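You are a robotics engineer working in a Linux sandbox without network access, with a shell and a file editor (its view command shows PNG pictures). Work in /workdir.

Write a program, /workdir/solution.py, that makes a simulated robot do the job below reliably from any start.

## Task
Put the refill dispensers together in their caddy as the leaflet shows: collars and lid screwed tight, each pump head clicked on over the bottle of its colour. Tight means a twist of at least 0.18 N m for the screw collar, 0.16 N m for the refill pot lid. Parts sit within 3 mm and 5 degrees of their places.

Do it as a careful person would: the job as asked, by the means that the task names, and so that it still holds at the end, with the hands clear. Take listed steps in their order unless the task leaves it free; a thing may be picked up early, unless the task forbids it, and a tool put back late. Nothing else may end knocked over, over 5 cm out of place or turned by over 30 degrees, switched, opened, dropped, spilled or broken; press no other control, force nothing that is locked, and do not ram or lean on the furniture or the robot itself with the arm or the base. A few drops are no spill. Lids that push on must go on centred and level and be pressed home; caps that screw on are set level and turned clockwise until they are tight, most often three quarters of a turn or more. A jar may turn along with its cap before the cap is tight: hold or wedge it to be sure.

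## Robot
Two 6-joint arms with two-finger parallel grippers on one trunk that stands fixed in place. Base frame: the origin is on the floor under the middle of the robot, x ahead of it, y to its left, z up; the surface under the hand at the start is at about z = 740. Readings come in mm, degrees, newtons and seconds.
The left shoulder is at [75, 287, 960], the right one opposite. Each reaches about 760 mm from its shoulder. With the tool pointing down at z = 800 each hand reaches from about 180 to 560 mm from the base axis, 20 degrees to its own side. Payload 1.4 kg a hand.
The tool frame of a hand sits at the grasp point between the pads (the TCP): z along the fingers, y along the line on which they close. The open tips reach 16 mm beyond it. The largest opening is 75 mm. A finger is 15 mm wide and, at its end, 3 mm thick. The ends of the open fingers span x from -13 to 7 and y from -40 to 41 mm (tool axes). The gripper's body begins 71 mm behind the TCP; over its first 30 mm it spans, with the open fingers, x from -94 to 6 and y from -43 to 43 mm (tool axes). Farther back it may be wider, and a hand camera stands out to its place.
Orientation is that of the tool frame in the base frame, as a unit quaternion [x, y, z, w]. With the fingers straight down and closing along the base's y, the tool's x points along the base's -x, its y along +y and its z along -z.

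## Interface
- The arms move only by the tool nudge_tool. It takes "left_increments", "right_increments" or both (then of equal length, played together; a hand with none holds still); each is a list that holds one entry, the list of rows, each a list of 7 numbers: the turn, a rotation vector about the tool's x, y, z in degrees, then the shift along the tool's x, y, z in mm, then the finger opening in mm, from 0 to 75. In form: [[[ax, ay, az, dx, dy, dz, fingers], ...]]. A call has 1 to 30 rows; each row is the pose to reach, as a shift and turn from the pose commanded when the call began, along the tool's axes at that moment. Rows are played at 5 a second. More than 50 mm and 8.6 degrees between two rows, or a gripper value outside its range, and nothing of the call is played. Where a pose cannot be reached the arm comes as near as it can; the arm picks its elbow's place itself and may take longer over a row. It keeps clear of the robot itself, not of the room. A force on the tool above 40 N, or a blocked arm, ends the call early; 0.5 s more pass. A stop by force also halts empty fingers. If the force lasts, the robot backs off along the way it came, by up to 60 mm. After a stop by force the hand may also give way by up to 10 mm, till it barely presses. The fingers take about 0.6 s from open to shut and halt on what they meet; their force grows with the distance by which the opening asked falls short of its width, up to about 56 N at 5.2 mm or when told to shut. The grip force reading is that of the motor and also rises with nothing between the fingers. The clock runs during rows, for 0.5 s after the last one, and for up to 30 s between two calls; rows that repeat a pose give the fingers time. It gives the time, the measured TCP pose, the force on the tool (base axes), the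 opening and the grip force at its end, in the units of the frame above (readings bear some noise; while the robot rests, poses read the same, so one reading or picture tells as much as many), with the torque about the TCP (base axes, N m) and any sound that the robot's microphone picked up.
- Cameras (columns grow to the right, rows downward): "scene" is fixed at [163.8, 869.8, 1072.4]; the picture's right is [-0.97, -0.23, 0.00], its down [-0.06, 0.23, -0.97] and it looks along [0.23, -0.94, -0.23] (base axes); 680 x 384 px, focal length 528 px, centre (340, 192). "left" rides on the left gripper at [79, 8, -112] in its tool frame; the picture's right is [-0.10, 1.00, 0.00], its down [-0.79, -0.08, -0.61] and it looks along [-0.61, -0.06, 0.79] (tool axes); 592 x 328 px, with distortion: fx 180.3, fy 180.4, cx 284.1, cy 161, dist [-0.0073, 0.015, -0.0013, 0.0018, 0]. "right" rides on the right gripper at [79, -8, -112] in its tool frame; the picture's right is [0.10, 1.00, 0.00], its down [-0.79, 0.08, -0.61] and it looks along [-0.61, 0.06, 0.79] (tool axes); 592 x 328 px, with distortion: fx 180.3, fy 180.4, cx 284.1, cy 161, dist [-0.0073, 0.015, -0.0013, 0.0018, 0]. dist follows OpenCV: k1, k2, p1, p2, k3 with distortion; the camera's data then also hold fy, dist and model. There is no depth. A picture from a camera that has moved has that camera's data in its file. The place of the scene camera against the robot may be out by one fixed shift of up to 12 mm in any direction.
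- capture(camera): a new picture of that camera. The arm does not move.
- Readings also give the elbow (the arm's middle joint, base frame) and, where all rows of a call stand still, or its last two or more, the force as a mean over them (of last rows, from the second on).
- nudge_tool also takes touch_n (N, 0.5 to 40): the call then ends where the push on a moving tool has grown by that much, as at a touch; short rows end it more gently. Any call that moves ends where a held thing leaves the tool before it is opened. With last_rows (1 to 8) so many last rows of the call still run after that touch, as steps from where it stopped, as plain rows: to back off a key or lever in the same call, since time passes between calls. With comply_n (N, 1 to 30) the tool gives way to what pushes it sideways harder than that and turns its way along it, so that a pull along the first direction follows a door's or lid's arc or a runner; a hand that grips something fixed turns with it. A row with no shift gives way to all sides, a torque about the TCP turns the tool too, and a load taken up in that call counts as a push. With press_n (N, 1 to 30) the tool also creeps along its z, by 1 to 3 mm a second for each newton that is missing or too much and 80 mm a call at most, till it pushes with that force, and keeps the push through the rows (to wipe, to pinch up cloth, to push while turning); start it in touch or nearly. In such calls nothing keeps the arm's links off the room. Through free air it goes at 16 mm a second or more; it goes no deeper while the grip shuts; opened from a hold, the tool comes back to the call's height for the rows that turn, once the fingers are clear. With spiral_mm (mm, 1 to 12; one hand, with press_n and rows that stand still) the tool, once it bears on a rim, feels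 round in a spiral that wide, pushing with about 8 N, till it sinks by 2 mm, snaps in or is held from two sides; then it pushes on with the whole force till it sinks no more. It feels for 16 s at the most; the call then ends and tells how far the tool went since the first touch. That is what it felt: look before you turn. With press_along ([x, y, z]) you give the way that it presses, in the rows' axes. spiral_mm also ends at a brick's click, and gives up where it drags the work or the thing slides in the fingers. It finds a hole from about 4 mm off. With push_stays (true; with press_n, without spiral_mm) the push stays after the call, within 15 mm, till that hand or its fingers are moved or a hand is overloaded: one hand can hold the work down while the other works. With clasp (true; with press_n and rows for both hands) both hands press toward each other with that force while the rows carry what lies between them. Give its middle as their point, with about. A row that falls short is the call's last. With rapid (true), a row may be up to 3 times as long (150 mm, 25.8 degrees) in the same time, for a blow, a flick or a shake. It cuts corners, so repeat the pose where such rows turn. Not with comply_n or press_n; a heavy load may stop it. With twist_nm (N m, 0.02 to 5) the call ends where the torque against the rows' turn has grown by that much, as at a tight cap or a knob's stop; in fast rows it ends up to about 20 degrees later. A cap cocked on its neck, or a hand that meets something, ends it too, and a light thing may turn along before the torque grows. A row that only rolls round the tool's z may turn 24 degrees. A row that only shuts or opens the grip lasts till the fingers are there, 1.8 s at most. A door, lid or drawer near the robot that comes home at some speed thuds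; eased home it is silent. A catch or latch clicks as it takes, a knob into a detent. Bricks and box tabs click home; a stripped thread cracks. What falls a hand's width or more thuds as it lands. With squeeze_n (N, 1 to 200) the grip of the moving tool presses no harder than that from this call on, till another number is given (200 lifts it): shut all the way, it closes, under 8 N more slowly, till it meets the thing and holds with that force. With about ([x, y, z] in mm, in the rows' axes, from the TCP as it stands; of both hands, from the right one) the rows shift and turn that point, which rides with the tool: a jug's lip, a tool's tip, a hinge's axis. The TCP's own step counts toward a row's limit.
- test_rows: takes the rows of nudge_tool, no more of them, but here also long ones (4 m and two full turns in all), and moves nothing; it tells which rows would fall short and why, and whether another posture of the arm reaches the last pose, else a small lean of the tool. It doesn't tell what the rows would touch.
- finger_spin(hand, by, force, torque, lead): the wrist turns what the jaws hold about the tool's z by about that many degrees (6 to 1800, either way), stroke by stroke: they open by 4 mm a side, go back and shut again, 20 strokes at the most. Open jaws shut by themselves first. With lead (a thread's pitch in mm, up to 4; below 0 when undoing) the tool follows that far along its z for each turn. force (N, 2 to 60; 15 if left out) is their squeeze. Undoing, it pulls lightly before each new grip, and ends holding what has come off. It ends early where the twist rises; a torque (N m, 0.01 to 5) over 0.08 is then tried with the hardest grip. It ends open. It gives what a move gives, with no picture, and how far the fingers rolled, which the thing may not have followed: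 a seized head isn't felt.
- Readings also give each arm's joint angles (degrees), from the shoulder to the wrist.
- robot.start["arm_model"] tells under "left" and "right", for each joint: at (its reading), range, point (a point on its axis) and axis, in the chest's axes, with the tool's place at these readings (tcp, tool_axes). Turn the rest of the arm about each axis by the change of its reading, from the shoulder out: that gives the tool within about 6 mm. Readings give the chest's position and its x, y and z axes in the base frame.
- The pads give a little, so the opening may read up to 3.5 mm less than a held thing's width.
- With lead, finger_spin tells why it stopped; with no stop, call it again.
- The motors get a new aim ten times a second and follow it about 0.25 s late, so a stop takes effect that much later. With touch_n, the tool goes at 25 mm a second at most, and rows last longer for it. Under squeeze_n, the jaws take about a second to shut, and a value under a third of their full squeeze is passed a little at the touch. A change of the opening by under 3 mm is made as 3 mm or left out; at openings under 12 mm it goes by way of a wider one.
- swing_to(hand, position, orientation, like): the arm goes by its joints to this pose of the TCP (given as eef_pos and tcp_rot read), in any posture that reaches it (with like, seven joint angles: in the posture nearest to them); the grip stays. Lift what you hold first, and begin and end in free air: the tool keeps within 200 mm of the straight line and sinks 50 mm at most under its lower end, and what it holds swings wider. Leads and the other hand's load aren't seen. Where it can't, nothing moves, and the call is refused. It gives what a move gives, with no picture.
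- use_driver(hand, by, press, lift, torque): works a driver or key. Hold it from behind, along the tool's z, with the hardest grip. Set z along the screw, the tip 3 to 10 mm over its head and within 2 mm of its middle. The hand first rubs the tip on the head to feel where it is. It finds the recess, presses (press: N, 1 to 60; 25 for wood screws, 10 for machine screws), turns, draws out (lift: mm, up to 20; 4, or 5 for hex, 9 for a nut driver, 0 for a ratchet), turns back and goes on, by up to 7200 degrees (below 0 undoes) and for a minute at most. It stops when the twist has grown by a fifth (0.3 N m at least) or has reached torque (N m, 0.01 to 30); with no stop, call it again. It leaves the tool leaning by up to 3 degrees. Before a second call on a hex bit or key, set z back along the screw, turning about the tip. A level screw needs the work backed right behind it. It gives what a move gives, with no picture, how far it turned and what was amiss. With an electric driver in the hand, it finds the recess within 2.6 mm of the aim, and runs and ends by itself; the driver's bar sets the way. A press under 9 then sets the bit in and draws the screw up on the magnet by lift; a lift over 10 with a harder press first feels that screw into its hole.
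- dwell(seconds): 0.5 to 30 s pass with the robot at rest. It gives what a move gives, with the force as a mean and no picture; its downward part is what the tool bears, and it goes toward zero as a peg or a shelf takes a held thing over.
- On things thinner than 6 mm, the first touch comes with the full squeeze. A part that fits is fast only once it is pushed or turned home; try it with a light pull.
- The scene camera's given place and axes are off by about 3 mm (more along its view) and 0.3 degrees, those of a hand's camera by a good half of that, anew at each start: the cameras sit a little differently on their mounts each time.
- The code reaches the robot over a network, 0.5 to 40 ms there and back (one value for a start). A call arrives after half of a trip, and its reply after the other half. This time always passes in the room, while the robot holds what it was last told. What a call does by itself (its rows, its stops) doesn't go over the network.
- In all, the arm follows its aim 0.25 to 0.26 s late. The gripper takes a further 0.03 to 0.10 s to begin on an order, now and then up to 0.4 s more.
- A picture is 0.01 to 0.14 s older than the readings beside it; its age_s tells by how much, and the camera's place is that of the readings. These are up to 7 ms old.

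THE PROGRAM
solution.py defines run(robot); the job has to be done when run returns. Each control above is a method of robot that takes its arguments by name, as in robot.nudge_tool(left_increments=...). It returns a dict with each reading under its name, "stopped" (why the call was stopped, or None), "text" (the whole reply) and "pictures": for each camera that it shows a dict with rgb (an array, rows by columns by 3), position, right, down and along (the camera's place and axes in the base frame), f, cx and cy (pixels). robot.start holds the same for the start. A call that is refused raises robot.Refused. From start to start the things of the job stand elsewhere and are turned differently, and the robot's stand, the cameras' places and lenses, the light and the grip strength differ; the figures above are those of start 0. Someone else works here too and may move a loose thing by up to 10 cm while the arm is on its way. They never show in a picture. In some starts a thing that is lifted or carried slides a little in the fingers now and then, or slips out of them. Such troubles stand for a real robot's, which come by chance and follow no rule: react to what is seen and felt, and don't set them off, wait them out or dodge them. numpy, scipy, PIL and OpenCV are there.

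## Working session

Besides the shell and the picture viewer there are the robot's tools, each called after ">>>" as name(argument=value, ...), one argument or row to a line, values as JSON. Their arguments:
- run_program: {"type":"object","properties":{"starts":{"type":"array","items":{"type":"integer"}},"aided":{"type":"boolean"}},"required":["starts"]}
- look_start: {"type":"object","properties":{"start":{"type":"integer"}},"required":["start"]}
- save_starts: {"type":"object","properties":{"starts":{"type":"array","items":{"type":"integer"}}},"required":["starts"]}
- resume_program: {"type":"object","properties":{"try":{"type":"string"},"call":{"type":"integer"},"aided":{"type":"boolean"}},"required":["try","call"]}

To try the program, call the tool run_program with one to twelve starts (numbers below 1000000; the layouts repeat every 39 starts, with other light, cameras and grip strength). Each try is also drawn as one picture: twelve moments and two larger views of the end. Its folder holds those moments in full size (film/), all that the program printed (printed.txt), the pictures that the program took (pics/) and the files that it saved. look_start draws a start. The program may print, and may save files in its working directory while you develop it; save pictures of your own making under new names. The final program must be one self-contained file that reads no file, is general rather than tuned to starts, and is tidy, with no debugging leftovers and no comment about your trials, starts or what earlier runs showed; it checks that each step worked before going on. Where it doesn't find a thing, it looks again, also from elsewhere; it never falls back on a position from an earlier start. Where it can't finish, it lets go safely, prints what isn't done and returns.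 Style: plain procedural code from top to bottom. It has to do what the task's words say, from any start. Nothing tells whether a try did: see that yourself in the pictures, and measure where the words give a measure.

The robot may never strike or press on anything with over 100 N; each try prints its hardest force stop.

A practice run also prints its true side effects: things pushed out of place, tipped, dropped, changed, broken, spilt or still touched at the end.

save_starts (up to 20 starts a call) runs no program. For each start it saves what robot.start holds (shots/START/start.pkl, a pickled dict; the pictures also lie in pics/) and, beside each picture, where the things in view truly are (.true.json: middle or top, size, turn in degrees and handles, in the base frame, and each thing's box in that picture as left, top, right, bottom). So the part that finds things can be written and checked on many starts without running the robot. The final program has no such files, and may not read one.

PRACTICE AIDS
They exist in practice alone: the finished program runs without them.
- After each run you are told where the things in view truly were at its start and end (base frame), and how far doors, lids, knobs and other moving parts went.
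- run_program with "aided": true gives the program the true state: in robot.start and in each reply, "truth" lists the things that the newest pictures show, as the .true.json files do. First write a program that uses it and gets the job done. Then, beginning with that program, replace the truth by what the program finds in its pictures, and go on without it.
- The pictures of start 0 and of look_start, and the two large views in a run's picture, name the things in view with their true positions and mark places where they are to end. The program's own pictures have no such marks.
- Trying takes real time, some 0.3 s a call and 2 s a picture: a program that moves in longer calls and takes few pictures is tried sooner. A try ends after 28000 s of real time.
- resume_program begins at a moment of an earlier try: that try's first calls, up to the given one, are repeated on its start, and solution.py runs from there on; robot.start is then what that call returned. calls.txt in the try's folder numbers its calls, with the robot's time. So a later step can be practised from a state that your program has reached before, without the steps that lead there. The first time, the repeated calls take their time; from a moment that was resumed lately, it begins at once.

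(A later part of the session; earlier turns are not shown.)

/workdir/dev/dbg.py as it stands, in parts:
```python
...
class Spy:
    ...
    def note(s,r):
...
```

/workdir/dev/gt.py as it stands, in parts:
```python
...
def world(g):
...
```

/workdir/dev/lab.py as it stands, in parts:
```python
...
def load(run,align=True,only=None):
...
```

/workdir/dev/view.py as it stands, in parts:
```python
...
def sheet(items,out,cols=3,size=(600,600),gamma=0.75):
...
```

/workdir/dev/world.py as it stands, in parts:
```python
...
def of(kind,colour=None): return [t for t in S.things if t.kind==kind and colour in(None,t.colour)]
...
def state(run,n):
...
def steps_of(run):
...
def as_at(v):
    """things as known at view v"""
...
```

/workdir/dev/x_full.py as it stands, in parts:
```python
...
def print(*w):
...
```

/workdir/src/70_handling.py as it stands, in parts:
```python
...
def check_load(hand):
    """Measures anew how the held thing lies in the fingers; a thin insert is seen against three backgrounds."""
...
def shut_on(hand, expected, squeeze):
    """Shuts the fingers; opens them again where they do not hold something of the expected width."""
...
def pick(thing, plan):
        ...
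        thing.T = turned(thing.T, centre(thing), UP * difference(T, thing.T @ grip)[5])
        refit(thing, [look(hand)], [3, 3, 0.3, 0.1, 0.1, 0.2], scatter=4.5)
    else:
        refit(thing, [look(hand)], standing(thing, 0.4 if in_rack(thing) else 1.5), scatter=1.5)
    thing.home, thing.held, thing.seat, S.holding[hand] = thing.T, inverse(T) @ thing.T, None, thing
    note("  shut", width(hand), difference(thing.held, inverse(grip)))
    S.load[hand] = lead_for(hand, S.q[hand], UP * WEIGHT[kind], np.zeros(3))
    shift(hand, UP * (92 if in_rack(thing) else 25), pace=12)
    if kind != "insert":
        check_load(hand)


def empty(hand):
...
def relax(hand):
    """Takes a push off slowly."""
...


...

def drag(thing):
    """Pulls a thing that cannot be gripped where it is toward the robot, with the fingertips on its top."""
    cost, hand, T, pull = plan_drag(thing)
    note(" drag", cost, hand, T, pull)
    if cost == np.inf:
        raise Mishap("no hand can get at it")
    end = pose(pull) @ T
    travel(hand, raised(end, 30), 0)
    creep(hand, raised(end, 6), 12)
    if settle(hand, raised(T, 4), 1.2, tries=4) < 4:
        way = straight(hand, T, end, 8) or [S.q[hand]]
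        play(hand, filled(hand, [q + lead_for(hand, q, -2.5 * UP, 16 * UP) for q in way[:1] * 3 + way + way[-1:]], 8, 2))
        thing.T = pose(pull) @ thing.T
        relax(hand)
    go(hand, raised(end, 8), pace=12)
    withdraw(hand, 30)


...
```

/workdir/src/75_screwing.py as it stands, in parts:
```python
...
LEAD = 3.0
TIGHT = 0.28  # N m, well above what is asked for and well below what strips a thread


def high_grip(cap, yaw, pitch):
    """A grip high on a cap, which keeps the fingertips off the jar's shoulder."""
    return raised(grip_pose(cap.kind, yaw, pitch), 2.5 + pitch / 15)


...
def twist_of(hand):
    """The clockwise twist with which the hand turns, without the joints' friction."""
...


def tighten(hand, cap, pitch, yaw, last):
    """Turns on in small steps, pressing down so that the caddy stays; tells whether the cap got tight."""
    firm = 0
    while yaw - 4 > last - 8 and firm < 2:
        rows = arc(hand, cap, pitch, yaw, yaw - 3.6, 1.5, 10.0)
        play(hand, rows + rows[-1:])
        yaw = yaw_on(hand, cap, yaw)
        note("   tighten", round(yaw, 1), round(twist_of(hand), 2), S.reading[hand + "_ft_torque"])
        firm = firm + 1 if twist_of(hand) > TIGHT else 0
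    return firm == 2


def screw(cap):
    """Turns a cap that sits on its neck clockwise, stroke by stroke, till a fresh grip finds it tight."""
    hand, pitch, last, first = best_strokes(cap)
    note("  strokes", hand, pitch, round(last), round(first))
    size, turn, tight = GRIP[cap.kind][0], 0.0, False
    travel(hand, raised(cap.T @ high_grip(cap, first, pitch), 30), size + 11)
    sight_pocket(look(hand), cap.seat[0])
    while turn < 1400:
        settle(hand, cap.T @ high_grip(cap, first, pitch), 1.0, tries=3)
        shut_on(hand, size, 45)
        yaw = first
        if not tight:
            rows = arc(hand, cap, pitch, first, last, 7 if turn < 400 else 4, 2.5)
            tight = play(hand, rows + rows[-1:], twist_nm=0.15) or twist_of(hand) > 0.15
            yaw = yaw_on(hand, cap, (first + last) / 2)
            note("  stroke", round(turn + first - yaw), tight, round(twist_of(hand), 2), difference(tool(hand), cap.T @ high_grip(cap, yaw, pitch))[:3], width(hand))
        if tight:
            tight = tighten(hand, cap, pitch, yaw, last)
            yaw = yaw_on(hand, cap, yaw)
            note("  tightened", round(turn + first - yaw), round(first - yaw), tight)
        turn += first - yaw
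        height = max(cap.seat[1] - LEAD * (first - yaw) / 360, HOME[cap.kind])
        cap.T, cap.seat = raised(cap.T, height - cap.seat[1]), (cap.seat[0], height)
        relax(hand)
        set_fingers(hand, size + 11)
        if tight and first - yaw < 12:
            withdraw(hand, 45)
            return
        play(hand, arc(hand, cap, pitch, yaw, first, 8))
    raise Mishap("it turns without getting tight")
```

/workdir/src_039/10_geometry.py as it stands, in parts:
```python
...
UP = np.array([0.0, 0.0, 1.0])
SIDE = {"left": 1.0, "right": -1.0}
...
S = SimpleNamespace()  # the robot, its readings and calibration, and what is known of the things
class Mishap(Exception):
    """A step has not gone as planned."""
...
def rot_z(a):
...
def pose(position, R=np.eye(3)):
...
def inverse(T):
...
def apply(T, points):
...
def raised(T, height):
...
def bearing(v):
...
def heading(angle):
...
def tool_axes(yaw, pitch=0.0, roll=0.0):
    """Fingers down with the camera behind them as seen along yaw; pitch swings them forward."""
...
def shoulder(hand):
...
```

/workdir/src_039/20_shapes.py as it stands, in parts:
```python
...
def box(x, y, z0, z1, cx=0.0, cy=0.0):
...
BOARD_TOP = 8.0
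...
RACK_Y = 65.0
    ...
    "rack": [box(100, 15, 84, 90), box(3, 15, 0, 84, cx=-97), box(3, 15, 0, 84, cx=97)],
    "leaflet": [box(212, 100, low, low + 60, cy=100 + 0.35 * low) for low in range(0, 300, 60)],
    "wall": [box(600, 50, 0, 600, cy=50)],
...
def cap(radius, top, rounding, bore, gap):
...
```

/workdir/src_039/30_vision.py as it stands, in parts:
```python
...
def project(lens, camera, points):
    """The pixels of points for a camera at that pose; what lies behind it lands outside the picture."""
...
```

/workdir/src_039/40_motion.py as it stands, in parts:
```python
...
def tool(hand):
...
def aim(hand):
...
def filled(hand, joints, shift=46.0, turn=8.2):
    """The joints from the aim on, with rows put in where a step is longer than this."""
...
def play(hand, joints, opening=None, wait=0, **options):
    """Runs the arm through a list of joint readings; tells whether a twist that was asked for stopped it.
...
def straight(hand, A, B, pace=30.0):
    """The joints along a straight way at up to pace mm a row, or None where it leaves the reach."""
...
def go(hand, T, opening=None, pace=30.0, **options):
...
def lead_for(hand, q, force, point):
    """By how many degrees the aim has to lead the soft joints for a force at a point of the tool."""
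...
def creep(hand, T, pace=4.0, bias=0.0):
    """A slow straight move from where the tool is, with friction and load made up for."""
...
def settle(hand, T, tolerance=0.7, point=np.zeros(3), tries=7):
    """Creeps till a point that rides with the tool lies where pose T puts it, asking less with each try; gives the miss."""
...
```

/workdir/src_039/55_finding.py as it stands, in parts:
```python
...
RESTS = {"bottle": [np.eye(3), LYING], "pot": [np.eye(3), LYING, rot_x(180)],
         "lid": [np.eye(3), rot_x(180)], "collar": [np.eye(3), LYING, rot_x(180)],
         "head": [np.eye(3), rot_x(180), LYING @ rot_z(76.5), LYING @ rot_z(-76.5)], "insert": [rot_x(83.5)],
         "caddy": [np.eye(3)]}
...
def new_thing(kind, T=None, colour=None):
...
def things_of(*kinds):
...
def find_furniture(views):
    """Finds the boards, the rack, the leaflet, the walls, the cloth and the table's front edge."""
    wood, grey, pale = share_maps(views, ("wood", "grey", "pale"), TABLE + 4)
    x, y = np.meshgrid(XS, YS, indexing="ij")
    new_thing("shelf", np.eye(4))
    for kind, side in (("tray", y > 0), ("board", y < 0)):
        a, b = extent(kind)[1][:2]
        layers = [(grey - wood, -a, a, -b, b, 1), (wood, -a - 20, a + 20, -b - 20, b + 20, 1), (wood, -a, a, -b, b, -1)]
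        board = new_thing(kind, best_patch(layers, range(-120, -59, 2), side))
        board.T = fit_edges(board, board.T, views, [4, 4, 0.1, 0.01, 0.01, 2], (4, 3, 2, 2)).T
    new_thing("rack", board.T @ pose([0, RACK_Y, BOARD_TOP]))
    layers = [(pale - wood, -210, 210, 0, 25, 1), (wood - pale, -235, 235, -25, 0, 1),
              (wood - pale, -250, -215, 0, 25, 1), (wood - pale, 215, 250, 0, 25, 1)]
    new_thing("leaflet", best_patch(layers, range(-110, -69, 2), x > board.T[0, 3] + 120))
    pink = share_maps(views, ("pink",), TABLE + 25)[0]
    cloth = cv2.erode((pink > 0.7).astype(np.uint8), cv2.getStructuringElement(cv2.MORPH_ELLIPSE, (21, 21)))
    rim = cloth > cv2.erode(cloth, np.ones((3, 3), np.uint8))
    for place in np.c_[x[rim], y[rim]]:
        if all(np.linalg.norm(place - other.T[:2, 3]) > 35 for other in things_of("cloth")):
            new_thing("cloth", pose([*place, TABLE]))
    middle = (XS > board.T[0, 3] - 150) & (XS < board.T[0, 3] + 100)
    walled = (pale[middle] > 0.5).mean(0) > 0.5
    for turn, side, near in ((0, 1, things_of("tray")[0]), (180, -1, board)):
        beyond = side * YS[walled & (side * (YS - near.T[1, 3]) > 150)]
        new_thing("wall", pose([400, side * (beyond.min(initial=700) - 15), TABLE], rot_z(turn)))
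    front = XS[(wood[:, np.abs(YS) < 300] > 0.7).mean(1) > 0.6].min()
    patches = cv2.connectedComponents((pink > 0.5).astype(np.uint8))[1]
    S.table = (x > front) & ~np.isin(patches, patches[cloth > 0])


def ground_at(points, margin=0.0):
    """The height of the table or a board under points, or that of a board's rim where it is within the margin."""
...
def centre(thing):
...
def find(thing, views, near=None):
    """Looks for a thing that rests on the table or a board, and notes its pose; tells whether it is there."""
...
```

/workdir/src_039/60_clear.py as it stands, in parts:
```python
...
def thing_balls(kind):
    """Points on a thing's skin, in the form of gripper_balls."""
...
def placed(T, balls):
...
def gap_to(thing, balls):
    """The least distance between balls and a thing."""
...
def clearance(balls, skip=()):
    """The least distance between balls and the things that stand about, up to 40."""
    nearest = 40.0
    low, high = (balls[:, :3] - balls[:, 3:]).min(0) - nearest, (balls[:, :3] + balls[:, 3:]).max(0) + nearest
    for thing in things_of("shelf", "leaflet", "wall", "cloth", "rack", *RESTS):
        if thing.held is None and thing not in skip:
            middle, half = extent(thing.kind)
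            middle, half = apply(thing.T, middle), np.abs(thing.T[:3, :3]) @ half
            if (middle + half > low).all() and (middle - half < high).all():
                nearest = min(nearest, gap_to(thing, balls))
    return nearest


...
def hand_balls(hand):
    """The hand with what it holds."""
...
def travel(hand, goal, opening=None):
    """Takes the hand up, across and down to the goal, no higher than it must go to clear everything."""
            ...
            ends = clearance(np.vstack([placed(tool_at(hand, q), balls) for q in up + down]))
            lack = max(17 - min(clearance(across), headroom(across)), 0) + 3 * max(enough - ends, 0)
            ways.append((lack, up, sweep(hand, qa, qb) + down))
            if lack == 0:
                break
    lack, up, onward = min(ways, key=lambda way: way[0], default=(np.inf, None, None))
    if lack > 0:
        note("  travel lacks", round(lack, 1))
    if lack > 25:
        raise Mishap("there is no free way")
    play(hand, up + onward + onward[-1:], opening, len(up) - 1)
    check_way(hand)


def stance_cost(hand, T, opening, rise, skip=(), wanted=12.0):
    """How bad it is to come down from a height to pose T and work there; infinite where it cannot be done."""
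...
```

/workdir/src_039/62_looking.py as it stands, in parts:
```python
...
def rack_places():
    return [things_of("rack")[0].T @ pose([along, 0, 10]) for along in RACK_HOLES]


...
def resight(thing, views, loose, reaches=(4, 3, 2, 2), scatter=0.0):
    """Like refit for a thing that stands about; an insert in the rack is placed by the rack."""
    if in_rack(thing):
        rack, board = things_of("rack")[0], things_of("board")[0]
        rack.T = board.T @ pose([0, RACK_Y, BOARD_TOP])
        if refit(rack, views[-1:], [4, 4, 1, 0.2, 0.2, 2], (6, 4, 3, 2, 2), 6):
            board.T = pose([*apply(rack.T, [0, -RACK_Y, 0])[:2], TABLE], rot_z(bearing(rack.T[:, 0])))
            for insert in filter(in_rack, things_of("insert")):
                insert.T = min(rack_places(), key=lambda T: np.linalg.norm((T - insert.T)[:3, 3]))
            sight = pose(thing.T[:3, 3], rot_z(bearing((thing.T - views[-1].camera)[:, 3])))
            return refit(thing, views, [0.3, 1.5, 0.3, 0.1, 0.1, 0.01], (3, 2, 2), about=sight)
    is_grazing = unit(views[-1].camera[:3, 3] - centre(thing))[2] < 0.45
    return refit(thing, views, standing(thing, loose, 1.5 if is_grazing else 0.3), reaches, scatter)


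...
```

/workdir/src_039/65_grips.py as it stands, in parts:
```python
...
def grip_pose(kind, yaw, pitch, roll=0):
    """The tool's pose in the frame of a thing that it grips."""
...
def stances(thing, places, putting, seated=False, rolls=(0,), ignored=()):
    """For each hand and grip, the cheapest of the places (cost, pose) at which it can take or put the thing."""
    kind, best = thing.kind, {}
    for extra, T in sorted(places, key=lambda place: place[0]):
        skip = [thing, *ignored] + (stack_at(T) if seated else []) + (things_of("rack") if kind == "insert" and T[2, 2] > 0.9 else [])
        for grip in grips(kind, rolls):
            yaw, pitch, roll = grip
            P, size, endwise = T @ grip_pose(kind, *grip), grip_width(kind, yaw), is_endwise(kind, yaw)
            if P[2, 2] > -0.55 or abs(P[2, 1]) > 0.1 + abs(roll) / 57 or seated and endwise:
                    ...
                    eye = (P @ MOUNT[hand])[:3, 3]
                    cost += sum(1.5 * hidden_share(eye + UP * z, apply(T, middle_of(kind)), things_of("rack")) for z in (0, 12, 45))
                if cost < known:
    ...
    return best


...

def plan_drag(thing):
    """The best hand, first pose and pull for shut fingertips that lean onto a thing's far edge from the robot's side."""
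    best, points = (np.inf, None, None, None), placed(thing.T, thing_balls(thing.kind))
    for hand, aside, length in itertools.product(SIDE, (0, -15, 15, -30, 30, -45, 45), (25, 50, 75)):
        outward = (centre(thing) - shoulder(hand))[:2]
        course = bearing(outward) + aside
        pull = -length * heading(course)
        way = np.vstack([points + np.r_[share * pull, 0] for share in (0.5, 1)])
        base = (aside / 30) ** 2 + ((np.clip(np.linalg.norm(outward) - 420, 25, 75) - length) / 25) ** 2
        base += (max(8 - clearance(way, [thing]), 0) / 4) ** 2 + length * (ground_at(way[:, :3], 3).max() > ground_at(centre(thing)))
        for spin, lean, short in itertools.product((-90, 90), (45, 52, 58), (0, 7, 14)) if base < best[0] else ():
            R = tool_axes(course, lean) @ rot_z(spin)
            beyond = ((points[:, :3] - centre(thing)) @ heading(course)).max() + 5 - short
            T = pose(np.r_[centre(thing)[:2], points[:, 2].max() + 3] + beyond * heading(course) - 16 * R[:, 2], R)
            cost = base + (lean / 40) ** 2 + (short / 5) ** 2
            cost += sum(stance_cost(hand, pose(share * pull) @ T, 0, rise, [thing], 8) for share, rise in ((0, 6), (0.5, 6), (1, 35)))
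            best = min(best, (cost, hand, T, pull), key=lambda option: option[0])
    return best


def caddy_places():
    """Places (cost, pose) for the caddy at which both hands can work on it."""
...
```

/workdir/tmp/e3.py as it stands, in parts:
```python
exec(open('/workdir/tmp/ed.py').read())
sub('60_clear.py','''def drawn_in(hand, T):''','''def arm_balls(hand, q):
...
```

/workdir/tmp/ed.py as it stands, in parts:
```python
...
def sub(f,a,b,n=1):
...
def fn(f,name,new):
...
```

```bash
cd /workdir; cp -r src src_041; cat > tmp/e1.py <<'EOF'
exec(open('/workdir/tmp/ed.py').read())
sub('src/20_shapes.py','''    "leaflet": [box(212''','''    "bay": [box(100, 15, 0, 84)],  # the room under the rack's top
    "leaflet": [box(212''')
sub('src/55_finding.py','''    new_thing("rack", board.T @ pose([0, RACK_Y, BOARD_TOP]))
''','''    S.rack, S.bay = (new_thing(kind, board.T @ pose([0, RACK_Y, BOARD_TOP])) for kind in ("rack", "bay"))
''')
sub('src/60_clear.py','"cloth", "rack", *RESTS','"cloth", "rack", "bay", *RESTS')
sub('src/60_clear.py','if lack > 25:','if lack > 18:')
sub('src/62_looking.py','return [things_of("rack")[0].T @','return [S.rack.T @')
sub('src/62_looking.py','''        rack, board = things_of("rack")[0], things_of("board")[0]
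''','''        rack, board = S.rack, things_of("board")[0]
''')
sub('src/62_looking.py','''            for insert in filter(in_rack''','''            S.bay.T = rack.T
            for insert in filter(in_rack''')
sub('src/65_grips.py','(things_of("rack") if kind == "insert" and T[2, 2] > 0.9 else [])','([S.rack, S.bay] if kind == "insert" and T[2, 2] > 0.9 else [])')
sub('src/65_grips.py','things_of("rack")) for z','[S.rack]) for z')
fn('src/65_grips.py','plan_drag','''def plan_drag(thing):
    """The best hand, first pose and pull for shut fingertips that lean in from the robot's side over a thing's far edge."""
    best, points = (np.inf, None, None, None), placed(thing.T, thing_balls(thing.kind))
    for hand, aside, length in itertools.product(SIDE, (0, -15, 15, -30, 30, -45, 45), (35, 55, 75, 95)):
        outward = (centre(thing) - shoulder(hand))[:2]
        course = bearing(outward) + aside
        pull = -length * heading(course)
        way = np.vstack([points + np.r_[share * pull * (1 - 10 / length), 0] for share in (0.25, 0.5, 0.75, 1)])
        base = (aside / 30) ** 2 + (length / 60) ** 2 + (max(np.linalg.norm(outward) - length - 420, 0) / 25) ** 2
        base += (max(35 - gap_to(S.bay, way[-len(points):]), 0) / 12) ** 2 + (max(8 - clearance(way, [thing, S.bay]), 0) / 4) ** 2
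        base += length * (ground_at(way[:, :3], 3).max() > ground_at(centre(thing)))
        far = ((points[:, :3] - centre(thing)) @ heading(course)).max()
        for spin, lean, beyond in itertools.product((-90, 90), (45, 52, 58, 64), (11, 8, 5, 1)):
            R = tool_axes(course, lean) @ rot_z(spin)
            T = pose(np.r_[centre(thing)[:2], points[:, 2].max() + 3] + (far + beyond) * heading(course) - 16 * R[:, 2], R)
            cost = base + (lean / 40) ** 2 + ((11 - beyond) / 2) ** 2
            for share, rise, skip in ((0, 4, [thing, S.bay]), (0.5, 4, [thing, S.bay]), (1, 30, [thing])):
                cost += stance_cost(hand, pose(share * pull) @ T, 0, rise, skip, 8) if cost < best[0] else 0
            best = min(best, (cost, hand, T, pull), key=lambda option: option[0])
    return best
''')
fn('src/70_handling.py','withdraw','''def leave_rack(hand):
    """Moves fingertips or a load that are under the rack's top out to the side on which the hand is."""
    T, balls = tool(hand), hand_balls(hand)
    tip, root = apply(inverse(S.bay.T) @ T, np.array([[0, 0, 0], [0, 0, -90]]))
    out = np.sign(root[1]) * S.bay.T[:3, 1]
    if tip[2] < 70 and gap_to(S.bay, placed(T, balls)) < 2:
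        distance = next((d for d in range(5, 90, 5) if gap_to(S.bay, placed(pose(d * out) @ T, balls)) > 5), 90)
        go(hand, pose(distance * out + 5 * UP) @ T, pace=12)


def withdraw(hand, height):
    """Lifts the hand straight up, as far as the arm's reach lets it."""
    leave_rack(hand)
    for rise in range(int(height), 0, -5):
        if straight(hand, aim(hand), raised(tool(hand), rise)):
            go(hand, raised(tool(hand), rise), pace=12)
            return
''')
sub('src/70_handling.py','''    if kind != "insert":
        check_load(hand)
''','''    if kind != "insert":
        leave_rack(hand)
        check_load(hand)
''')
fn('src/70_handling.py','drag','''def drag(thing):
    """Pulls a thing that cannot be gripped where it is toward the robot, with the fingertips hooked over its top."""
    cost, hand, T, pull = plan_drag(thing)
    note(" drag", cost, hand, T, pull)
    if cost == np.inf:
        raise Mishap("no hand can get at it")
    end = pose(pull) @ T
    travel(hand, raised(end, 30), 0)
    creep(hand, raised(end, 3), 12)
    if settle(hand, raised(T, 1), 1.0, tries=4) < 4:
        way = straight(hand, raised(T, -3.5), raised(end, -3.5), 5) or [S.q[hand]]
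        play(hand, filled(hand, [q + lead_for(hand, q, -4 * UP, 16 * UP) for q in way[:1] * 4 + way + way[-1:]], 8, 2))
        thing.T = pose(0.8 * pull) @ thing.T
        relax(hand)
    withdraw(hand, 35)
''')
sub('src/75_screwing.py','raised(grip_pose(cap.kind, yaw, pitch), 2.5 + pitch / 15)','raised(grip_pose(cap.kind, yaw, pitch), (2.5 if cap.kind == "lid" else 1) + pitch / 15)')
sub('src/75_screwing.py','''TIGHT = 0.28  # N m, well above what is asked for and well below what strips a thread
''','''TIGHT = 0.28  # N m, well above what is asked for and well below what strips a thread
STILL_TIGHT = 0.23  # N m, which a tight cap has to withstand in a fresh grip
''')
sub('src/75_screwing.py','def tighten(hand, cap, pitch, yaw, last):','def tighten(hand, cap, pitch, yaw, last, twist):')
sub('src/75_screwing.py','firm = firm + 1 if twist_of(hand) > TIGHT else 0','firm += twist_of(hand) > twist')
sub('src/75_screwing.py','shut_on(hand, size, 45)\n        yaw = first\n','shut_on(hand, size, 200)\n        yaw, twist = first, STILL_TIGHT if tight else TIGHT\n')
sub('src/75_screwing.py','tighten(hand, cap, pitch, yaw, last)\n','tighten(hand, cap, pitch, yaw, last, twist)\n')
EOF
python3 tmp/e1.py; grep -n "tighten\|stroke " runs/041_start40/full.txt | cut -c1-110 | tail -42
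```

```text
293:[463]    tighten -42.7 0.29 [-0.02, 0.0, 0.33]
294:[464]    tighten -43.4 0.32 [-0.02, 0.1, 0.36]
295:[464]   tightened 736 108 True
296:[471]    tighten 63.0 0.27 [-0.01, -0.04, 0.31]
297:[472]    tighten 61.8 0.29 [0.14, -0.06, 0.33]
298:[473]    tighten 60.8 0.36 [0.07, -0.1, 0.4]
299:[473]   tightened 739 4 True
342:[527]   stroke 209 False -0.01 [-0.99 -0.1  -1.44] 29.7
343:[534]   stroke 419 False -0.01 [-0.    0.53 -2.36] 29.1
344:[541]   stroke 628 False -0.1 [-0.23  0.62 -3.12] 29.2
346:[549]   stroke 729 True -0.01 [-1.31  0.02  0.13] 29.8
347:[550]    tighten -32.7 0.14 [-0.02, -0.06, 0.18]
348:[551]    tighten -33.8 0.2 [-0.02, -0.05, 0.24]
349:[552]    tighten -34.9 0.24 [-0.12, -0.09, 0.28]
350:[553]    tighten -35.6 0.24 [-0.07, -0.03, 0.28]
351:[554]    tighten -36.5 0.27 [-0.05, 0.0, 0.31]
352:[555]    tighten -37.3 0.28 [-0.06, -0.01, 0.32]
353:[556]    tighten -38.1 0.27 [0.03, -0.02, 0.31]
354:[557]    tighten -38.5 0.34 [-0.12, 0.0, 0.38]
355:[558]    tighten -39.1 0.35 [-0.14, 0.09, 0.39]
356:[558]   tightened 738 109 True
357:[564]    tighten 68.9 0.29 [0.01, -0.07, 0.33]
358:[565]    tighten 67.8 0.37 [-0.02, 0.05, 0.41]
359:[565]   tightened 740 2 True
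498:[741]   stroke 104 False 0.04 [-1.74 -0.23 -0.11] 42.8
499:[749]   stroke 208 False 0.04 [-1.31  0.07 -1.68] 42.6
500:[757]   stroke 312 False 0.07 [-2.59 -0.5  -1.44] 42.7
501:[765]   stroke 417 False 0.05 [-2.12 -0.57 -1.26] 42.7
502:[772]   stroke 521 False 0.07 [-2.56 -0.2  -1.52] 42.7
504:[780]   stroke 537 True -0.02 [-0.82 -1.26  0.1 ] 42.8
505:[781]    tighten 33.8 0.11 [0.15, -0.05, 0.15]
506:[782]    tighten 31.9 0.16 [-0.05, -0.02, 0.2]
507:[783]    tighten 30.5 0.28 [0.15, -0.14, 0.32]
508:[784]    tighten 29.2 0.29 [0.19, -0.12, 0.33]
509:[785]    tighten 28.0 0.32 [0.17, -0.14, 0.36]
510:[785]   tightened 545 24 True
511:[791]    tighten 50.1 0.23 [0.07, -0.1, 0.27]
512:[792]    tighten 48.7 0.27 [-0.03, 0.03, 0.31]
513:[793]    tighten 47.3 0.23 [0.05, 0.03, 0.27]
514:[794]    tighten 46.0 0.41 [0.19, -0.05, 0.45]
515:[795]    tighten 45.8 0.6 [0.16, -0.07, 0.64]
516:[795]   tightened 550 6 TrueTraceback (most recent call last):
  File "/workdir/tmp/e1.py", line 2, in <module>
    sub('src/20_shapes.py','''    "leaflet": [box(212''','''    "bay": [box(100, 15, 0, 84)],  # the room under the rack's top
    ~~~^^^^^^^^^^^^^^^^^^^^^^^^^^^^^^^^^^^^^^^^^^^^^^^^^^^^^^^^^^^^^^^^^^^^^^^^^^^^^^^^^^^^^^^^^^^^^^^^^^^^^^^^^^^^^^^^^^^^^^^
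        "leaflet": [box(212''')
        ^^^^^^^^^^^^^^^^^^^^^^^
  File "<string>", line 3, in sub
FileNotFoundError: [Errno 2] No such file or directory: '/workdir/src/src/20_shapes.py'
```

```bash
cd /workdir; sed -i "s#'src/#'#g" tmp/e1.py; python3 tmp/e1.py && diff -r src src_041 | grep -c '^[<>]'; cat tmp/o.py; grep -n "find \|plan \|: it\|: the\|drag" runs/041_start34/full.txt | sed -n '/^[0-9]*:\[39/,$p' | cut -c1-210 | head -50
```

```text
78
"""o.py run n,n,.. [kind]: whole pictures with the known things' edges"""
exec(open('/workdir/dev/lab.py').read())
it=[]
for a in sys.argv[1:]:
    run,ns=a.split(':'); D=pickle.load(open(f'/workdir/runs/{run}/log.pkl','rb')); caps=[l['n'] for l in D['log'] if l['call']=='capture']
    ns=[min(caps,key=lambda c:abs(c-int(n))) for n in ns.split(',')]; D,V=load(run,False,ns)
    for v in V:
        S.things=[SimpleNamespace(number=t[0],kind=t[1],colour=t[2],T=t[3] if t[4] is None else tool_at(v.hand,v.q)@t[4],held=t[4],seat=t[5]) for t in v.things if t[3] is not None]
        it.append((overlay(v,[(t,t.T) for t in S.things],2,None,S.things)[:,130:-200],None,False,f'{run[-2:]} {v.n}'))
sheet(it,'/workdir/tmp/a.png',2 if len(it)<5 else 3,(854,656) if len(it)<5 else (640,492),.8)
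259:[392]   find collar gold [(0.91, 0.83, [458.0, -233.0], 0), (0.48, 0.83, [458.0, -233.0], 180), (0.44, 0.83, [449.0, -239.0], 90)]
260:[392]  plan collar gold [ 457.77 -232.61  756.5 ] 0 28 82 29 [((1.8), 'right', (90, (-7.5), 0), (270, (-7.5), 0), ([314.72, -49.37, 836.84]), 0)]
264:[397] a collar on the blue bottle: it is not where it was
266:[403]   find collar gold []
267:[403]   find collar gold [(0.85, 0.86, [538.0, -278.0], 0), (0.47, 0.86, [540.0, -278.0], 180), (0.39, 0.8, [532.0, -278.0], 90)]
268:[407]   find collar gold [(0.91, 0.88, [540.0, -279.0], 0), (0.42, 0.85, [532.0, -275.0], 90), (0.35, 0.88, [546.0, -279.0], 180)]
269:[407]  plan collar gold [ 539.67 -279.11  756.5 ] 0 24 0 29 []
270:[407]  drag 7.27811425529849 right [[   0.04   -0.53    0.85  538.04]
274:[418]   find collar gold []
275:[418]   find collar gold [(0.56, 0.86, [522.0, -281.0], 0), (0.51, 0.86, [522.0, -281.0], 180), (0.48, 0.8, [509.0, -281.0], 90)]
276:[422]   find collar gold [(0.55, 0.82, [507.0, -282.0], 90), (0.43, 0.74, [519.0, -282.0], 0), (0.46, 0.74, [520.0, -282.0], 180)]
277:[422]  plan collar gold [ 515.37 -281.31  763.  ] 90 92 0 29 []
278:[422]  drag 4.528467442150361 right [[  -0.22   -0.52    0.83  518.82]
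284:[432]   find collar gold [(0.82, 0.84, [489.0, -282.0], 180), (0.55, 0.84, [489.0, -283.0], 0), (0.51, 0.85, [475.0, -286.0], 90)]
285:[432]   find collar gold [(0.82, 0.84, [489.0, -282.0], 180), (0.55, 0.84, [489.0, -283.0], 0), (0.51, 0.85, [475.0, -286.0], 90)]
286:[436]   find collar gold [(0.5, 0.82, [489.0, -283.0], 0), (0.5, 0.82, [488.0, -284.0], 180), (0.43, 0.84, [477.0, -283.0], 90)]
287:[436]  plan collar gold [ 488.64 -283.18  756.5 ] 0 22 0 29 [((16.8), 'right', (15, (45.0), -8), (15, (45.0), -8), ([ 420., -255.,  748.]), 0)]
292:[440] a collar on the blue bottle: it is not where it was
294:[446]   find collar gold [(0.85, 0.74, [490.0, -282.0], 180), (0.58, 0.74, [492.0, -284.0], 0), (0.55, 0.78, [483.0, -278.0], 90)]
295:[446]   find collar gold [(0.85, 0.74, [490.0, -282.0], 180), (0.58, 0.74, [492.0, -284.0], 0), (0.55, 0.78, [483.0, -278.0], 90)]
296:[450]   find collar gold [(0.52, 0.74, [491.0, -284.0], 0), (0.53, 0.74, [491.0, -284.0], 180), (0.5, 0.71, [481.0, -282.0], 90)]
297:[450]  plan collar gold [ 490.91 -284.16  756.5 ] 0 55 0 29 [((26.3), 'right', (330, (45.0), -16), (15, (45.0), -16), ([ 420., -255.,  748.]), 0)]
302:[454] a collar on the blue bottle: it is not where it was
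304:[460]   find collar gold [(0.82, 0.8, [489.0, -282.0], 180), (0.54, 0.8, [489.0, -284.0], 0), (0.44, 0.81, [477.0, -288.0], 90)]
305:[460]   find collar gold [(0.82, 0.8, [489.0, -282.0], 180), (0.54, 0.8, [489.0, -284.0], 0), (0.44, 0.81, [477.0, -288.0], 90)]
306:[464]   find collar gold [(0.55, 0.82, [486.0, -286.0], 0), (0.55, 0.82, [487.0, -284.0], 180), (0.41, 0.84, [476.0, -283.0], 90)]
307:[464]  plan collar gold [ 485.69 -286.01  756.5 ] 0 8 0 29 [((16.6), 'right', (240, (-37.5), 8), (225, (-37.5), 8), ([ 375., -480.,  740.]), 0)]
316:[483]   find collar gold [(0.76, 0.93, [380.0, -477.0], 180), (0.55, 0.93, [379.0, -478.0], 0), (0.42, 0.89, [366.0, -471.0], 90)]
317:[483]   find collar gold [(0.76, 0.93, [380.0, -477.0], 180), (0.55, 0.93, [379.0, -478.0], 0), (0.42, 0.89, [366.0, -471.0], 90)]
318:[487]   find collar gold [(0.86, 0.86, [381.0, -477.0], 180), (0.51, 0.86, [379.0, -478.0], 0), (0.52, 0.76, [371.0, -474.0], 90)]
319:[487]  plan collar gold [ 380.57 -477.16  748.5 ] 180 15 154 29 [((25.9), 'right', (345, (142.5), 0), (270, (135.0), 0), ([ 420. , -263.5,  763. ]), 90)]
328:[506]   find collar gold [(0.71, 0.81, [417.0, -249.0], 90), (0.45, 0.58, [424.0, -252.0], 0), (0.44, 0.58, [421.0, -256.0], 180)]
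329:[506]   find collar gold [(0.71, 0.81, [417.0, -249.0], 90), (0.45, 0.58, [424.0, -252.0], 0), (0.44, 0.58, [421.0, -256.0], 180)]
330:[510]   find collar gold [(0.59, 0.79, [416.0, -251.0], 90), (0.5, 0.68, [418.0, -257.0], 0), (0.52, 0.68, [418.0, -259.0], 180)]
331:[510]  plan collar gold [ 417.25 -259.09  763.  ] 90 8 22 29 [((10.1), 'right', (270, (90.0), 0), (270, (90.0), 0), ([ 420. , -263.5,  763. ]), 90)]
335:[514] a collar on the blue bottle: it is not where it was
337:[521]   find collar gold [(0.82, 0.84, [415.0, -249.0], 90), (0.39, 0.59, [423.0, -253.0], 0), (0.29, 0.59, [419.0, -254.0], 180)]
338:[521]   find collar gold [(0.82, 0.84, [415.0, -249.0], 90), (0.39, 0.59, [423.0, -253.0], 0), (0.29, 0.59, [419.0, -254.0], 180)]
339:[525]   find collar gold [(0.59, 0.82, [416.0, -249.0], 90), (0.49, 0.68, [419.0, -257.0], 0), (0.5, 0.68, [417.0, -258.0], 180)]
340:[525]  plan collar gold [ 416.36 -257.59  763.  ] 90 0 23 29 [((14.6), 'right', (90, (-45.0), 0), (45, (-45.0), 0), ([313.97, -48.77, 836.55]), 0), ((10.6), 'right', (270, (75.0), 0), (270, (75.0), 0), ([ 4
344:[529] a collar on the blue bottle: it is not where it was
346:[535]   find collar gold [(0.69, 0.87, [417.0, -249.0], 90), (0.52, 0.63, [421.0, -254.0], 0), (0.36, 0.63, [419.0, -255.0], 180)]
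347:[535]   find collar gold [(0.69, 0.87, [417.0, -249.0], 90), (0.52, 0.63, [421.0, -254.0], 0), (0.36, 0.63, [419.0, -255.0], 180)]
348:[539]   find collar gold [(0.6, 0.83, [417.0, -250.0], 90), (0.47, 0.68, [418.0, -257.0], 0), (0.48, 0.68, [418.0, -258.0], 180)]
349:[539]  plan collar gold [ 416.98 -258.29  763.  ] 90 -2 23 29 [((17.4), 'right', (90, (-45.0), 0), (45, (-45.0), 0), ([313.23, -48.86, 836.69]), 0), ((10.6), 'right', (90, (-105.0), 0), (90, (-105.0), 0), (
358:[557]   find collar gold [(0.73, 0.88, [422.0, -248.0], 90), (0.45, 0.64, [425.0, -256.0], 0), (0.36, 0.64, [422.0, -255.0], 180)]
359:[557]   find collar gold [(0.73, 0.88, [422.0, -248.0], 90), (0.45, 0.64, [425.0, -256.0], 0), (0.36, 0.64, [422.0, -255.0], 180)]
360:[561]   find collar gold [(0.7, 0.83, [422.0, -248.0], 90), (0.44, 0.69, [422.0, -256.0], 0), (0.52, 0.69, [422.0, -256.0], 180)]
361:[561]  plan collar gold [ 421.62 -256.88  763.  ] 90 -1 23 29 [((17.5), 'right', (90, (-45.0), 0), (45, (-45.0), 0), ([313.23, -48.86, 836.69]), 0), ((10.6), 'right', (270, (75.0), 0), (270, (75.0), 0), ([ 
370:[582]   find collar gold [(0.81, 0.85, [420.0, -247.0], 90), (0.35, 0.63, [423.0, -254.0], 0), (0.37, 0.63, [422.0, -254.0], 180)]
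```

```bash
cd /workdir; export OMP_NUM_THREADS=1 OPENBLAS_NUM_THREADS=1; cat > tmp/tum.py <<'EOF'
exec(open('/workdir/dev/lab.py').read()); exec(open('/workdir/dev/world.py').read())
def note(*a): pass
run='041_start34'
D=pickle.load(open(f'/workdir/runs/{run}/log.pkl','rb')); caps=[l['n'] for l in D['log'] if l['call']=='capture' and 415<l['n']<640]
D,V=load(run,False,caps); it=[]
print(caps)
for v in V:
    if v.n not in map(int,sys.argv[1].split(',')): continue
    tr=[t for t in v.truth if 'collar' in t['name'] and t['centre'][2]<790 and t['tilt']>20]
    if not tr: continue
    t=tr[0]; print(v.n,{k:t[k] for k in t if k not in('name','box','handles')})
    c=[x for x in v.things if x[1]=='collar' and x[3] is not None and x[5] is None]; c=min(c,key=lambda x:np.linalg.norm(x[3][:2,3]-t['centre'][:2]))
    uv=project(v.lens,v.camera,apply(c[3],[0,0,8.5])[None])[0].astype(int)
    im=v.lens['rgb'][max(uv[1]-30,0):uv[1]+30,uv[0]-30:uv[0]+30][::-1,::-1]
    it.append((np.ascontiguousarray(cv2.resize(im,None,fx=5,fy=5,interpolation=cv2.INTER_CUBIC)),None,False,str(v.n)))
sheet(it,'/workdir/tmp/a.png',4,(300,300),1)
EOF
rm -f tmp/a.png; python3 tmp/tum.py 432,434,436,440,444,446,448,450,506,508,510,514
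```

```text
[418, 420, 422, 432, 434, 436, 438, 440, 444, 446, 448, 450, 452, 454, 458, 460, 462, 464, 467, 469, 473, 475, 477, 483, 485, 487, 490, 492, 495, 497, 500, 506, 508, 510, 512, 514, 519, 521, 523, 525, 527, 529, 533, 535, 537, 539, 541, 543, 546, 548, 551, 557, 559, 561, 564, 566, 571, 573, 576, 582, 584, 586, 589, 591, 594, 596, 599, 605, 607, 609, 611, 613, 617, 619, 621, 623, 625, 627, 630, 632, 634]
432 {'centre': [493.0, -284.0, 756.0], 'size': [31.0, 29.0, 17.0], 'yaw': -90.0, 'tilt': 180, 'foot_top_z': [748.0, 765.0]}
434 {'centre': [493.0, -284.0, 756.0], 'size': [31.0, 29.0, 17.0], 'yaw': -90.0, 'tilt': 180, 'foot_top_z': [748.0, 765.0]}
436 {'centre': [493.0, -284.0, 756.0], 'size': [31.0, 29.0, 17.0], 'yaw': -90.0, 'tilt': 180, 'foot_top_z': [748.0, 765.0]}
440 {'centre': [493.0, -284.0, 756.0], 'size': [31.0, 29.0, 17.0], 'yaw': -90.0, 'tilt': 180, 'foot_top_z': [748.0, 765.0]}
444 {'centre': [493.0, -284.0, 756.0], 'size': [31.0, 29.0, 17.0], 'yaw': -90.0, 'tilt': 180, 'foot_top_z': [748.0, 765.0]}Traceback (most recent call last):
  File "/workdir/tmp/tum.py", line 15, in <module>
    it.append((np.ascontiguousarray(cv2.resize(im,None,fx=5,fy=5,interpolation=cv2.INTER_CUBIC)),None,False,str(v.n)))
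                                    ~~~~~~~~~~^^^^^^^^^^^^^^^^^^^^^^^^^^^^^^^^^^^^^^^^^^^^^^^^^
cv2.error: OpenCV(4.12.0) /io/opencv/modules/imgproc/src/resize.cpp:4208: error: (-215:Assertion failed) !ssize.empty() in function 'resize'
```

View /workdir/tmp/a.png

```text
The path /workdir/tmp/a.png does not exist. Please provide a valid path.
```

```bash
cd /workdir; export OMP_NUM_THREADS=1 OPENBLAS_NUM_THREADS=1; sed -i 's/^    im=v.lens/    uv=np.maximum(uv,30); uv=np.minimum(uv,[560,296]); im=v.lens/; s/t=tr\[0\]; print(v.n,.*/t=tr[0]; print(v.n,t["centre"],t["yaw"],t["tilt"],end="; ")/; /^print(caps)/d' tmp/tum.py; rm -f tmp/a.png; python3 tmp/tum.py 432,434,436,440,446,448,450,506,508,510,512,514
```

```text
432 [493.0, -284.0, 756.0] -90.0 180; 434 [493.0, -284.0, 756.0] -90.0 180; 436 [493.0, -284.0, 756.0] -90.0 180; 440 [493.0, -284.0, 756.0] -90.0 180; 446 [493.0, -284.0, 756.0] -90.0 180; 448 [493.0, -284.0, 756.0] -90.0 180; 450 [493.0, -284.0, 756.0] -90.0 180; 506 [419.0, -260.0, 763.0] -180.0 90; 508 [419.0, -260.0, 763.0] -180.0 90; 510 [419.0, -260.0, 763.0] -180.0 90; 512 [419.0, -260.0, 763.0] -180.0 90; 514 [419.0, -260.0, 763.0] -180.0 90; 
```

View /workdir/tmp/a.png

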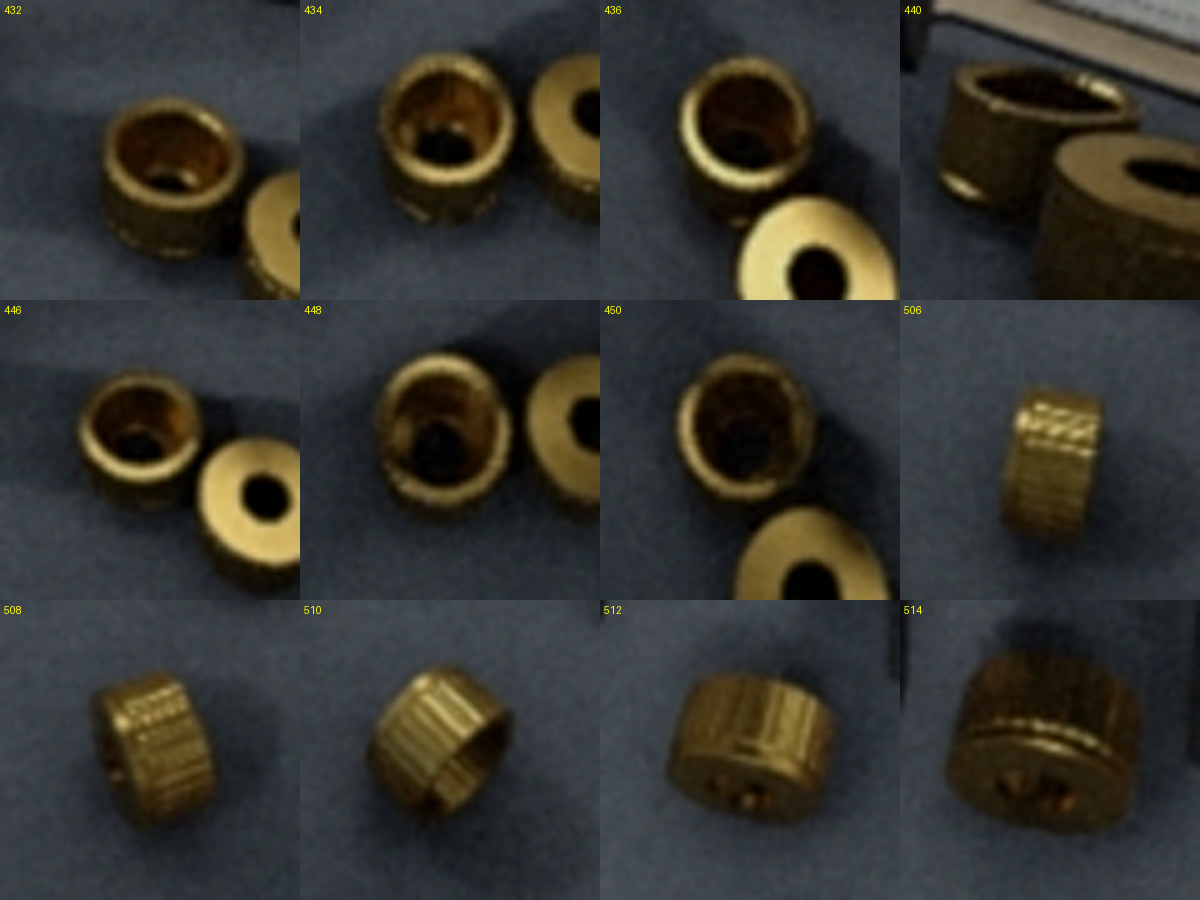

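```bash
cd /workdir; export OMP_NUM_THREADS=1 OPENBLAS_NUM_THREADS=1; sed -n 60,179p src/30_vision.py; cat > tmp/tum2.py <<'EOF'
exec(open('/workdir/dev/lab.py').read()); exec(open('/workdir/dev/world.py').read())
def note(*a): print(*a)
run='041_start34'
groups=[(434,436),(448,450),(462,464),(485,487),(508,510),(523,525),(537,539),(559,561),(584,586),(607,609)]
D,V=load(run,False,[n for g in groups for n in g]); V={v.n:v for v in V}
state(run,[n for n,w in steps_of(run) if 'collar on the blue' in w][0])
for g in groups:
    vs=[V[n] for n in g]; as_at(vs[0])
    t=[t for t in vs[0].truth if 'collar' in t['name'] and t['centre'][2]<790 and t['tilt']>20][0]
    c=min([x for x in of('collar') if x.seat is None],key=lambda x:np.linalg.norm(x.T[:2,3]-t['centre'][:2]))
    print(g,t['centre'],t['yaw'],t['tilt'],end=' '); t0=time.time(); find(c,vs,centre(c)); print('    ',c.T[:3,2].round(2),round(time.time()-t0,1))
EOF
python3 tmp/tum2.py | cut -c1-230
```

```text
def sample(image, pixels, method=cv2.INTER_LINEAR):
    grid = pixels.astype(np.float32).reshape(-1, pixels.shape[-2], 2)
    values = cv2.remap(image, grid, None, method)
    return values.reshape(pixels.shape[:-1] + image.shape[2:])


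def top_view(view, z, xs, ys):
    """The picture laid on a level plane, rows along x and columns along y, and where it is valid."""
    grid = np.stack(np.broadcast_arrays(xs[:, None], ys[None, :], float(z)), -1)
    pixels = project(view.lens, view.camera, grid)
    steep = unit(view.camera[:3, 3] - grid)[..., 2] > 0.3
    return sample(view.image, pixels), (sample(view.free, pixels) == 255) & steep


def visible_edges(view, thing, T, others):
    """Edge samples of a thing at pose T that the view shows: local points, pixels and normals.

    The caddy is seen together with the jars in it.
    """
    eye = apply(inverse(T), view.camera[:3, 3])
    riders = [other for other in others if other.seat and thing.kind == "caddy"]
    blinds = [(other, inverse(seat_pose(*other.seat)) if other in riders else inverse(other.T) @ T) for other in others]
    bodies = [(thing, np.eye(4))] + [(jar, seat_pose(*jar.seat)) for jar in riders if jar.kind in JARS]
    edges = []
    for body, place in bodies:
        points, directions, shown = outline(body.kind, apply(inverse(place), eye))
        points = apply(place, points)
        for other, into in blinds + [(thing, np.eye(4))]:
            if other is not body:
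                shown &= ~is_hidden(apply(into, eye), apply(into, points), other.kind, 1.5)
        edges.append(np.c_[points, directions][shown])
    local, directions = np.split(np.vstack(edges), 2, axis=1)
    pixels = project(view.lens, view.camera, apply(T, local))
    along = unit(project(view.lens, view.camera, apply(T, local + directions)) - pixels)
    mask = view.bare if thing.kind == "head" else view.free
    seen = sample(mask, pixels) == 255 if len(local) else np.zeros(0, bool)
    return local[seen], pixels[seen], np.c_[-along[seen, 1], along[seen, 0]]


def nearest_edges(image, pixels, normals, reach):
    """How far along each normal the picture has an edge, and how strong it is."""
    steps = np.arange(-reach - 1, reach + 1.01, 0.5)
    across = pixels[:, None] + steps[None, :, None] * normals[:, None]
    along = np.c_[normals[:, 1], -normals[:, 0]][:, None]
    profile = sum(sample(image, across + k * along, cv2.INTER_CUBIC) for k in (-1, 0, 1)) / 3
    slope = np.linalg.norm(profile[:, 3:] - profile[:, :-3], axis=2)
    places = (steps[3:] + steps[:-3]) / 2
    is_peak = (slope[:, 1:-1] >= slope[:, :-2]) & (slope[:, 1:-1] > slope[:, 2:])
    merit = is_peak * np.sqrt(slope[:, 1:-1]) * np.exp(-0.5 * (places[1:-1] / (0.8 * reach)) ** 2)
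    row, k = np.arange(len(pixels)), merit.argmax(1) + 1
    a, b, c = slope[row, k - 1], slope[row, k], slope[row, k + 1]
    offset = places[k] + 0.5 * np.clip(0.5 * (a - c) / np.minimum(a - 2 * b + c, -1e-6), -0.5, 0.5)
    return offset, b * (merit.max(1) > 0)


def fit_edges(thing, T, views, spread, reaches=(3, 2, 2), others=(), swell=1e-4, about=None):
    """Moves pose T till the thing's edges lie on those of the views.

    spread limits the shifts and turns, which are those of the frame named about where there is one;
    swell limits the share by which blur may make the thing look larger or smaller.
    """
    prior, middle, size, freedoms = T, extent(thing.kind)[0], 0.0, np.eye(7)
    if about is not None:
        freedoms = block_diag(about[:3, :3], about[:3, :3], 1)
        freedoms[:3, 3:6] = np.radians(np.cross(about[:3, :3].T, (T - about)[:3, 3])).T
    stiffness = np.linalg.inv(freedoms @ np.diag(np.r_[spread, swell] ** 2) @ freedoms.T)
    for reach in reaches:
        slopes, misses, weights = [np.zeros((0, 7))], [np.zeros(0)], [np.zeros(0)]
        for view in views:
            points, pixels, normals = visible_edges(view, thing, T, others)
            if len(points):
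                points = points + size * (points - middle)
                pixels = project(view.lens, view.camera, apply(T, points))
                offset, strength = nearest_edges(vivid(view) if thing.kind == "head" else view.image, pixels, normals, reach)
                nudged = [apply(moved(T, 0.01 * e), points) for e in np.eye(6)] + [apply(T, points + 0.01 * (points - middle))]
                slopes.append(100 * ((project(view.lens, view.camera, np.array(nudged)) - pixels) * normals).sum(2).T)
                misses.append(offset)
                weights.append(np.clip(strength / 22, 0, 1) ** 2)
        A, miss, weight = np.vstack(slopes), np.concatenate(misses), np.concatenate(weights)
        step, pull = np.zeros(7), stiffness @ np.r_[difference(prior, T), -size]
        for scale in (reach / 2, reach / 3, reach / 5, reach / 5):
            w = weight / (1 + ((miss - A @ step) / scale) ** 2) / 0.5 ** 2
            information = A.T @ (A * w[:, None])
            step = np.linalg.solve(information + stiffness, A.T @ (w * miss) + pull)
        T, size = moved(T, step[:6]), size + step[6]
    agree = (np.abs(miss - A @ step) < 0.8) * np.sqrt(weight)
    return SimpleNamespace(T=T, size=size, information=information[:6, :6], count=len(miss),
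                           match=agree.sum() / max(len(miss), 1))


def caddy_guesses(view):
    """Level poses at which the view shows something like the row of dark pockets, best first."""
    step = 2.5
    xs, ys = np.arange(130, 720, step), np.arange(-400, 480, step)
    image, valid = top_view(view, TABLE + CADDY_TOP, xs, ys)
    wooden = cv2.blur((image[..., 0] > 1.2 * image[..., 2]).astype(np.float32), (3, 3)) > 0.8
    light = cv2.GaussianBlur(np.log(image.mean(2) + 8), (0, 0), 1.0)
    slope = np.stack(np.gradient(light), -1)
    slope *= (cv2.erode((valid & wooden).astype(np.uint8), np.ones((3, 3), np.uint8))
              / (np.linalg.norm(slope, axis=2) + 0.06))[..., None]
    rims = np.vstack([frame(POCKET_HALF, POCKET_HALF, 0, 2.5, cx) for cx in POCKETS])
    guesses = []
    for yaw in range(0, 180, 4):
        R = rot_z(yaw)
        cells = np.round(rims[:, :3] @ R.T / step).astype(int) + 48
        outward = rims[:, 9:12] @ R.T
        score = 0
        for axis in range(2):
            kernel = np.zeros((97, 97), np.float32)
            np.add.at(kernel, (cells[:, 0], cells[:, 1]), outward[:, axis] / len(rims))
            score = score + cv2.filter2D(slope[..., axis], -1, kernel, borderType=cv2.BORDER_CONSTANT)
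        for _ in range(3):
            i, j = np.unravel_index(score.argmax(), score.shape)
            guesses.append((score[i, j], pose([xs[i], ys[j], TABLE], R)))
            score[max(i - 10, 0):i + 11, max(j - 10, 0):j + 11] = 0
    guesses.sort(key=lambda guess: -guess[0])
    return guesses[:6]


(434, 436) [493.0, -284.0, 756.0] -90.0 180   find collar gold [(0.5, 0.82, [489.0, -283.0], 0), (0.5, 0.82, [488.0, -284.0], 180), (0.43, 0.84, [477.0, -283.0], 90)]
     [0. 0. 1.] 0.3
(448, 450) [493.0, -284.0, 756.0] -90.0 180   find collar gold [(0.52, 0.74, [491.0, -284.0], 0), (0.53, 0.74, [491.0, -284.0], 180), (0.5, 0.71, [481.0, -282.0], 90)]
     [0. 0. 1.] 0.3
(462, 464) [493.0, -284.0, 756.0] -90.0 180   find collar gold [(0.55, 0.82, [486.0, -286.0], 0), (0.55, 0.82, [487.0, -284.0], 180), (0.41, 0.84, [476.0, -283.0], 90)]
     [0. 0. 1.] 0.3Traceback (most recent call last):
  File "/workdir/tmp/tum2.py", line 9, in <module>
    t=[t for t in vs[0].truth if 'collar' in t['name'] and t['centre'][2]<790 and t['tilt']>20][0]
      ~~~~~~~~~~~~~~~~~~~~~~~~~~~~~~~~~~~~~~~~~~~~~~~~~~~~~~~~~~~~~~~~~~~~~~~~~~~~~~~~~~~~~~~~~^^^
IndexError: list index out of range
```

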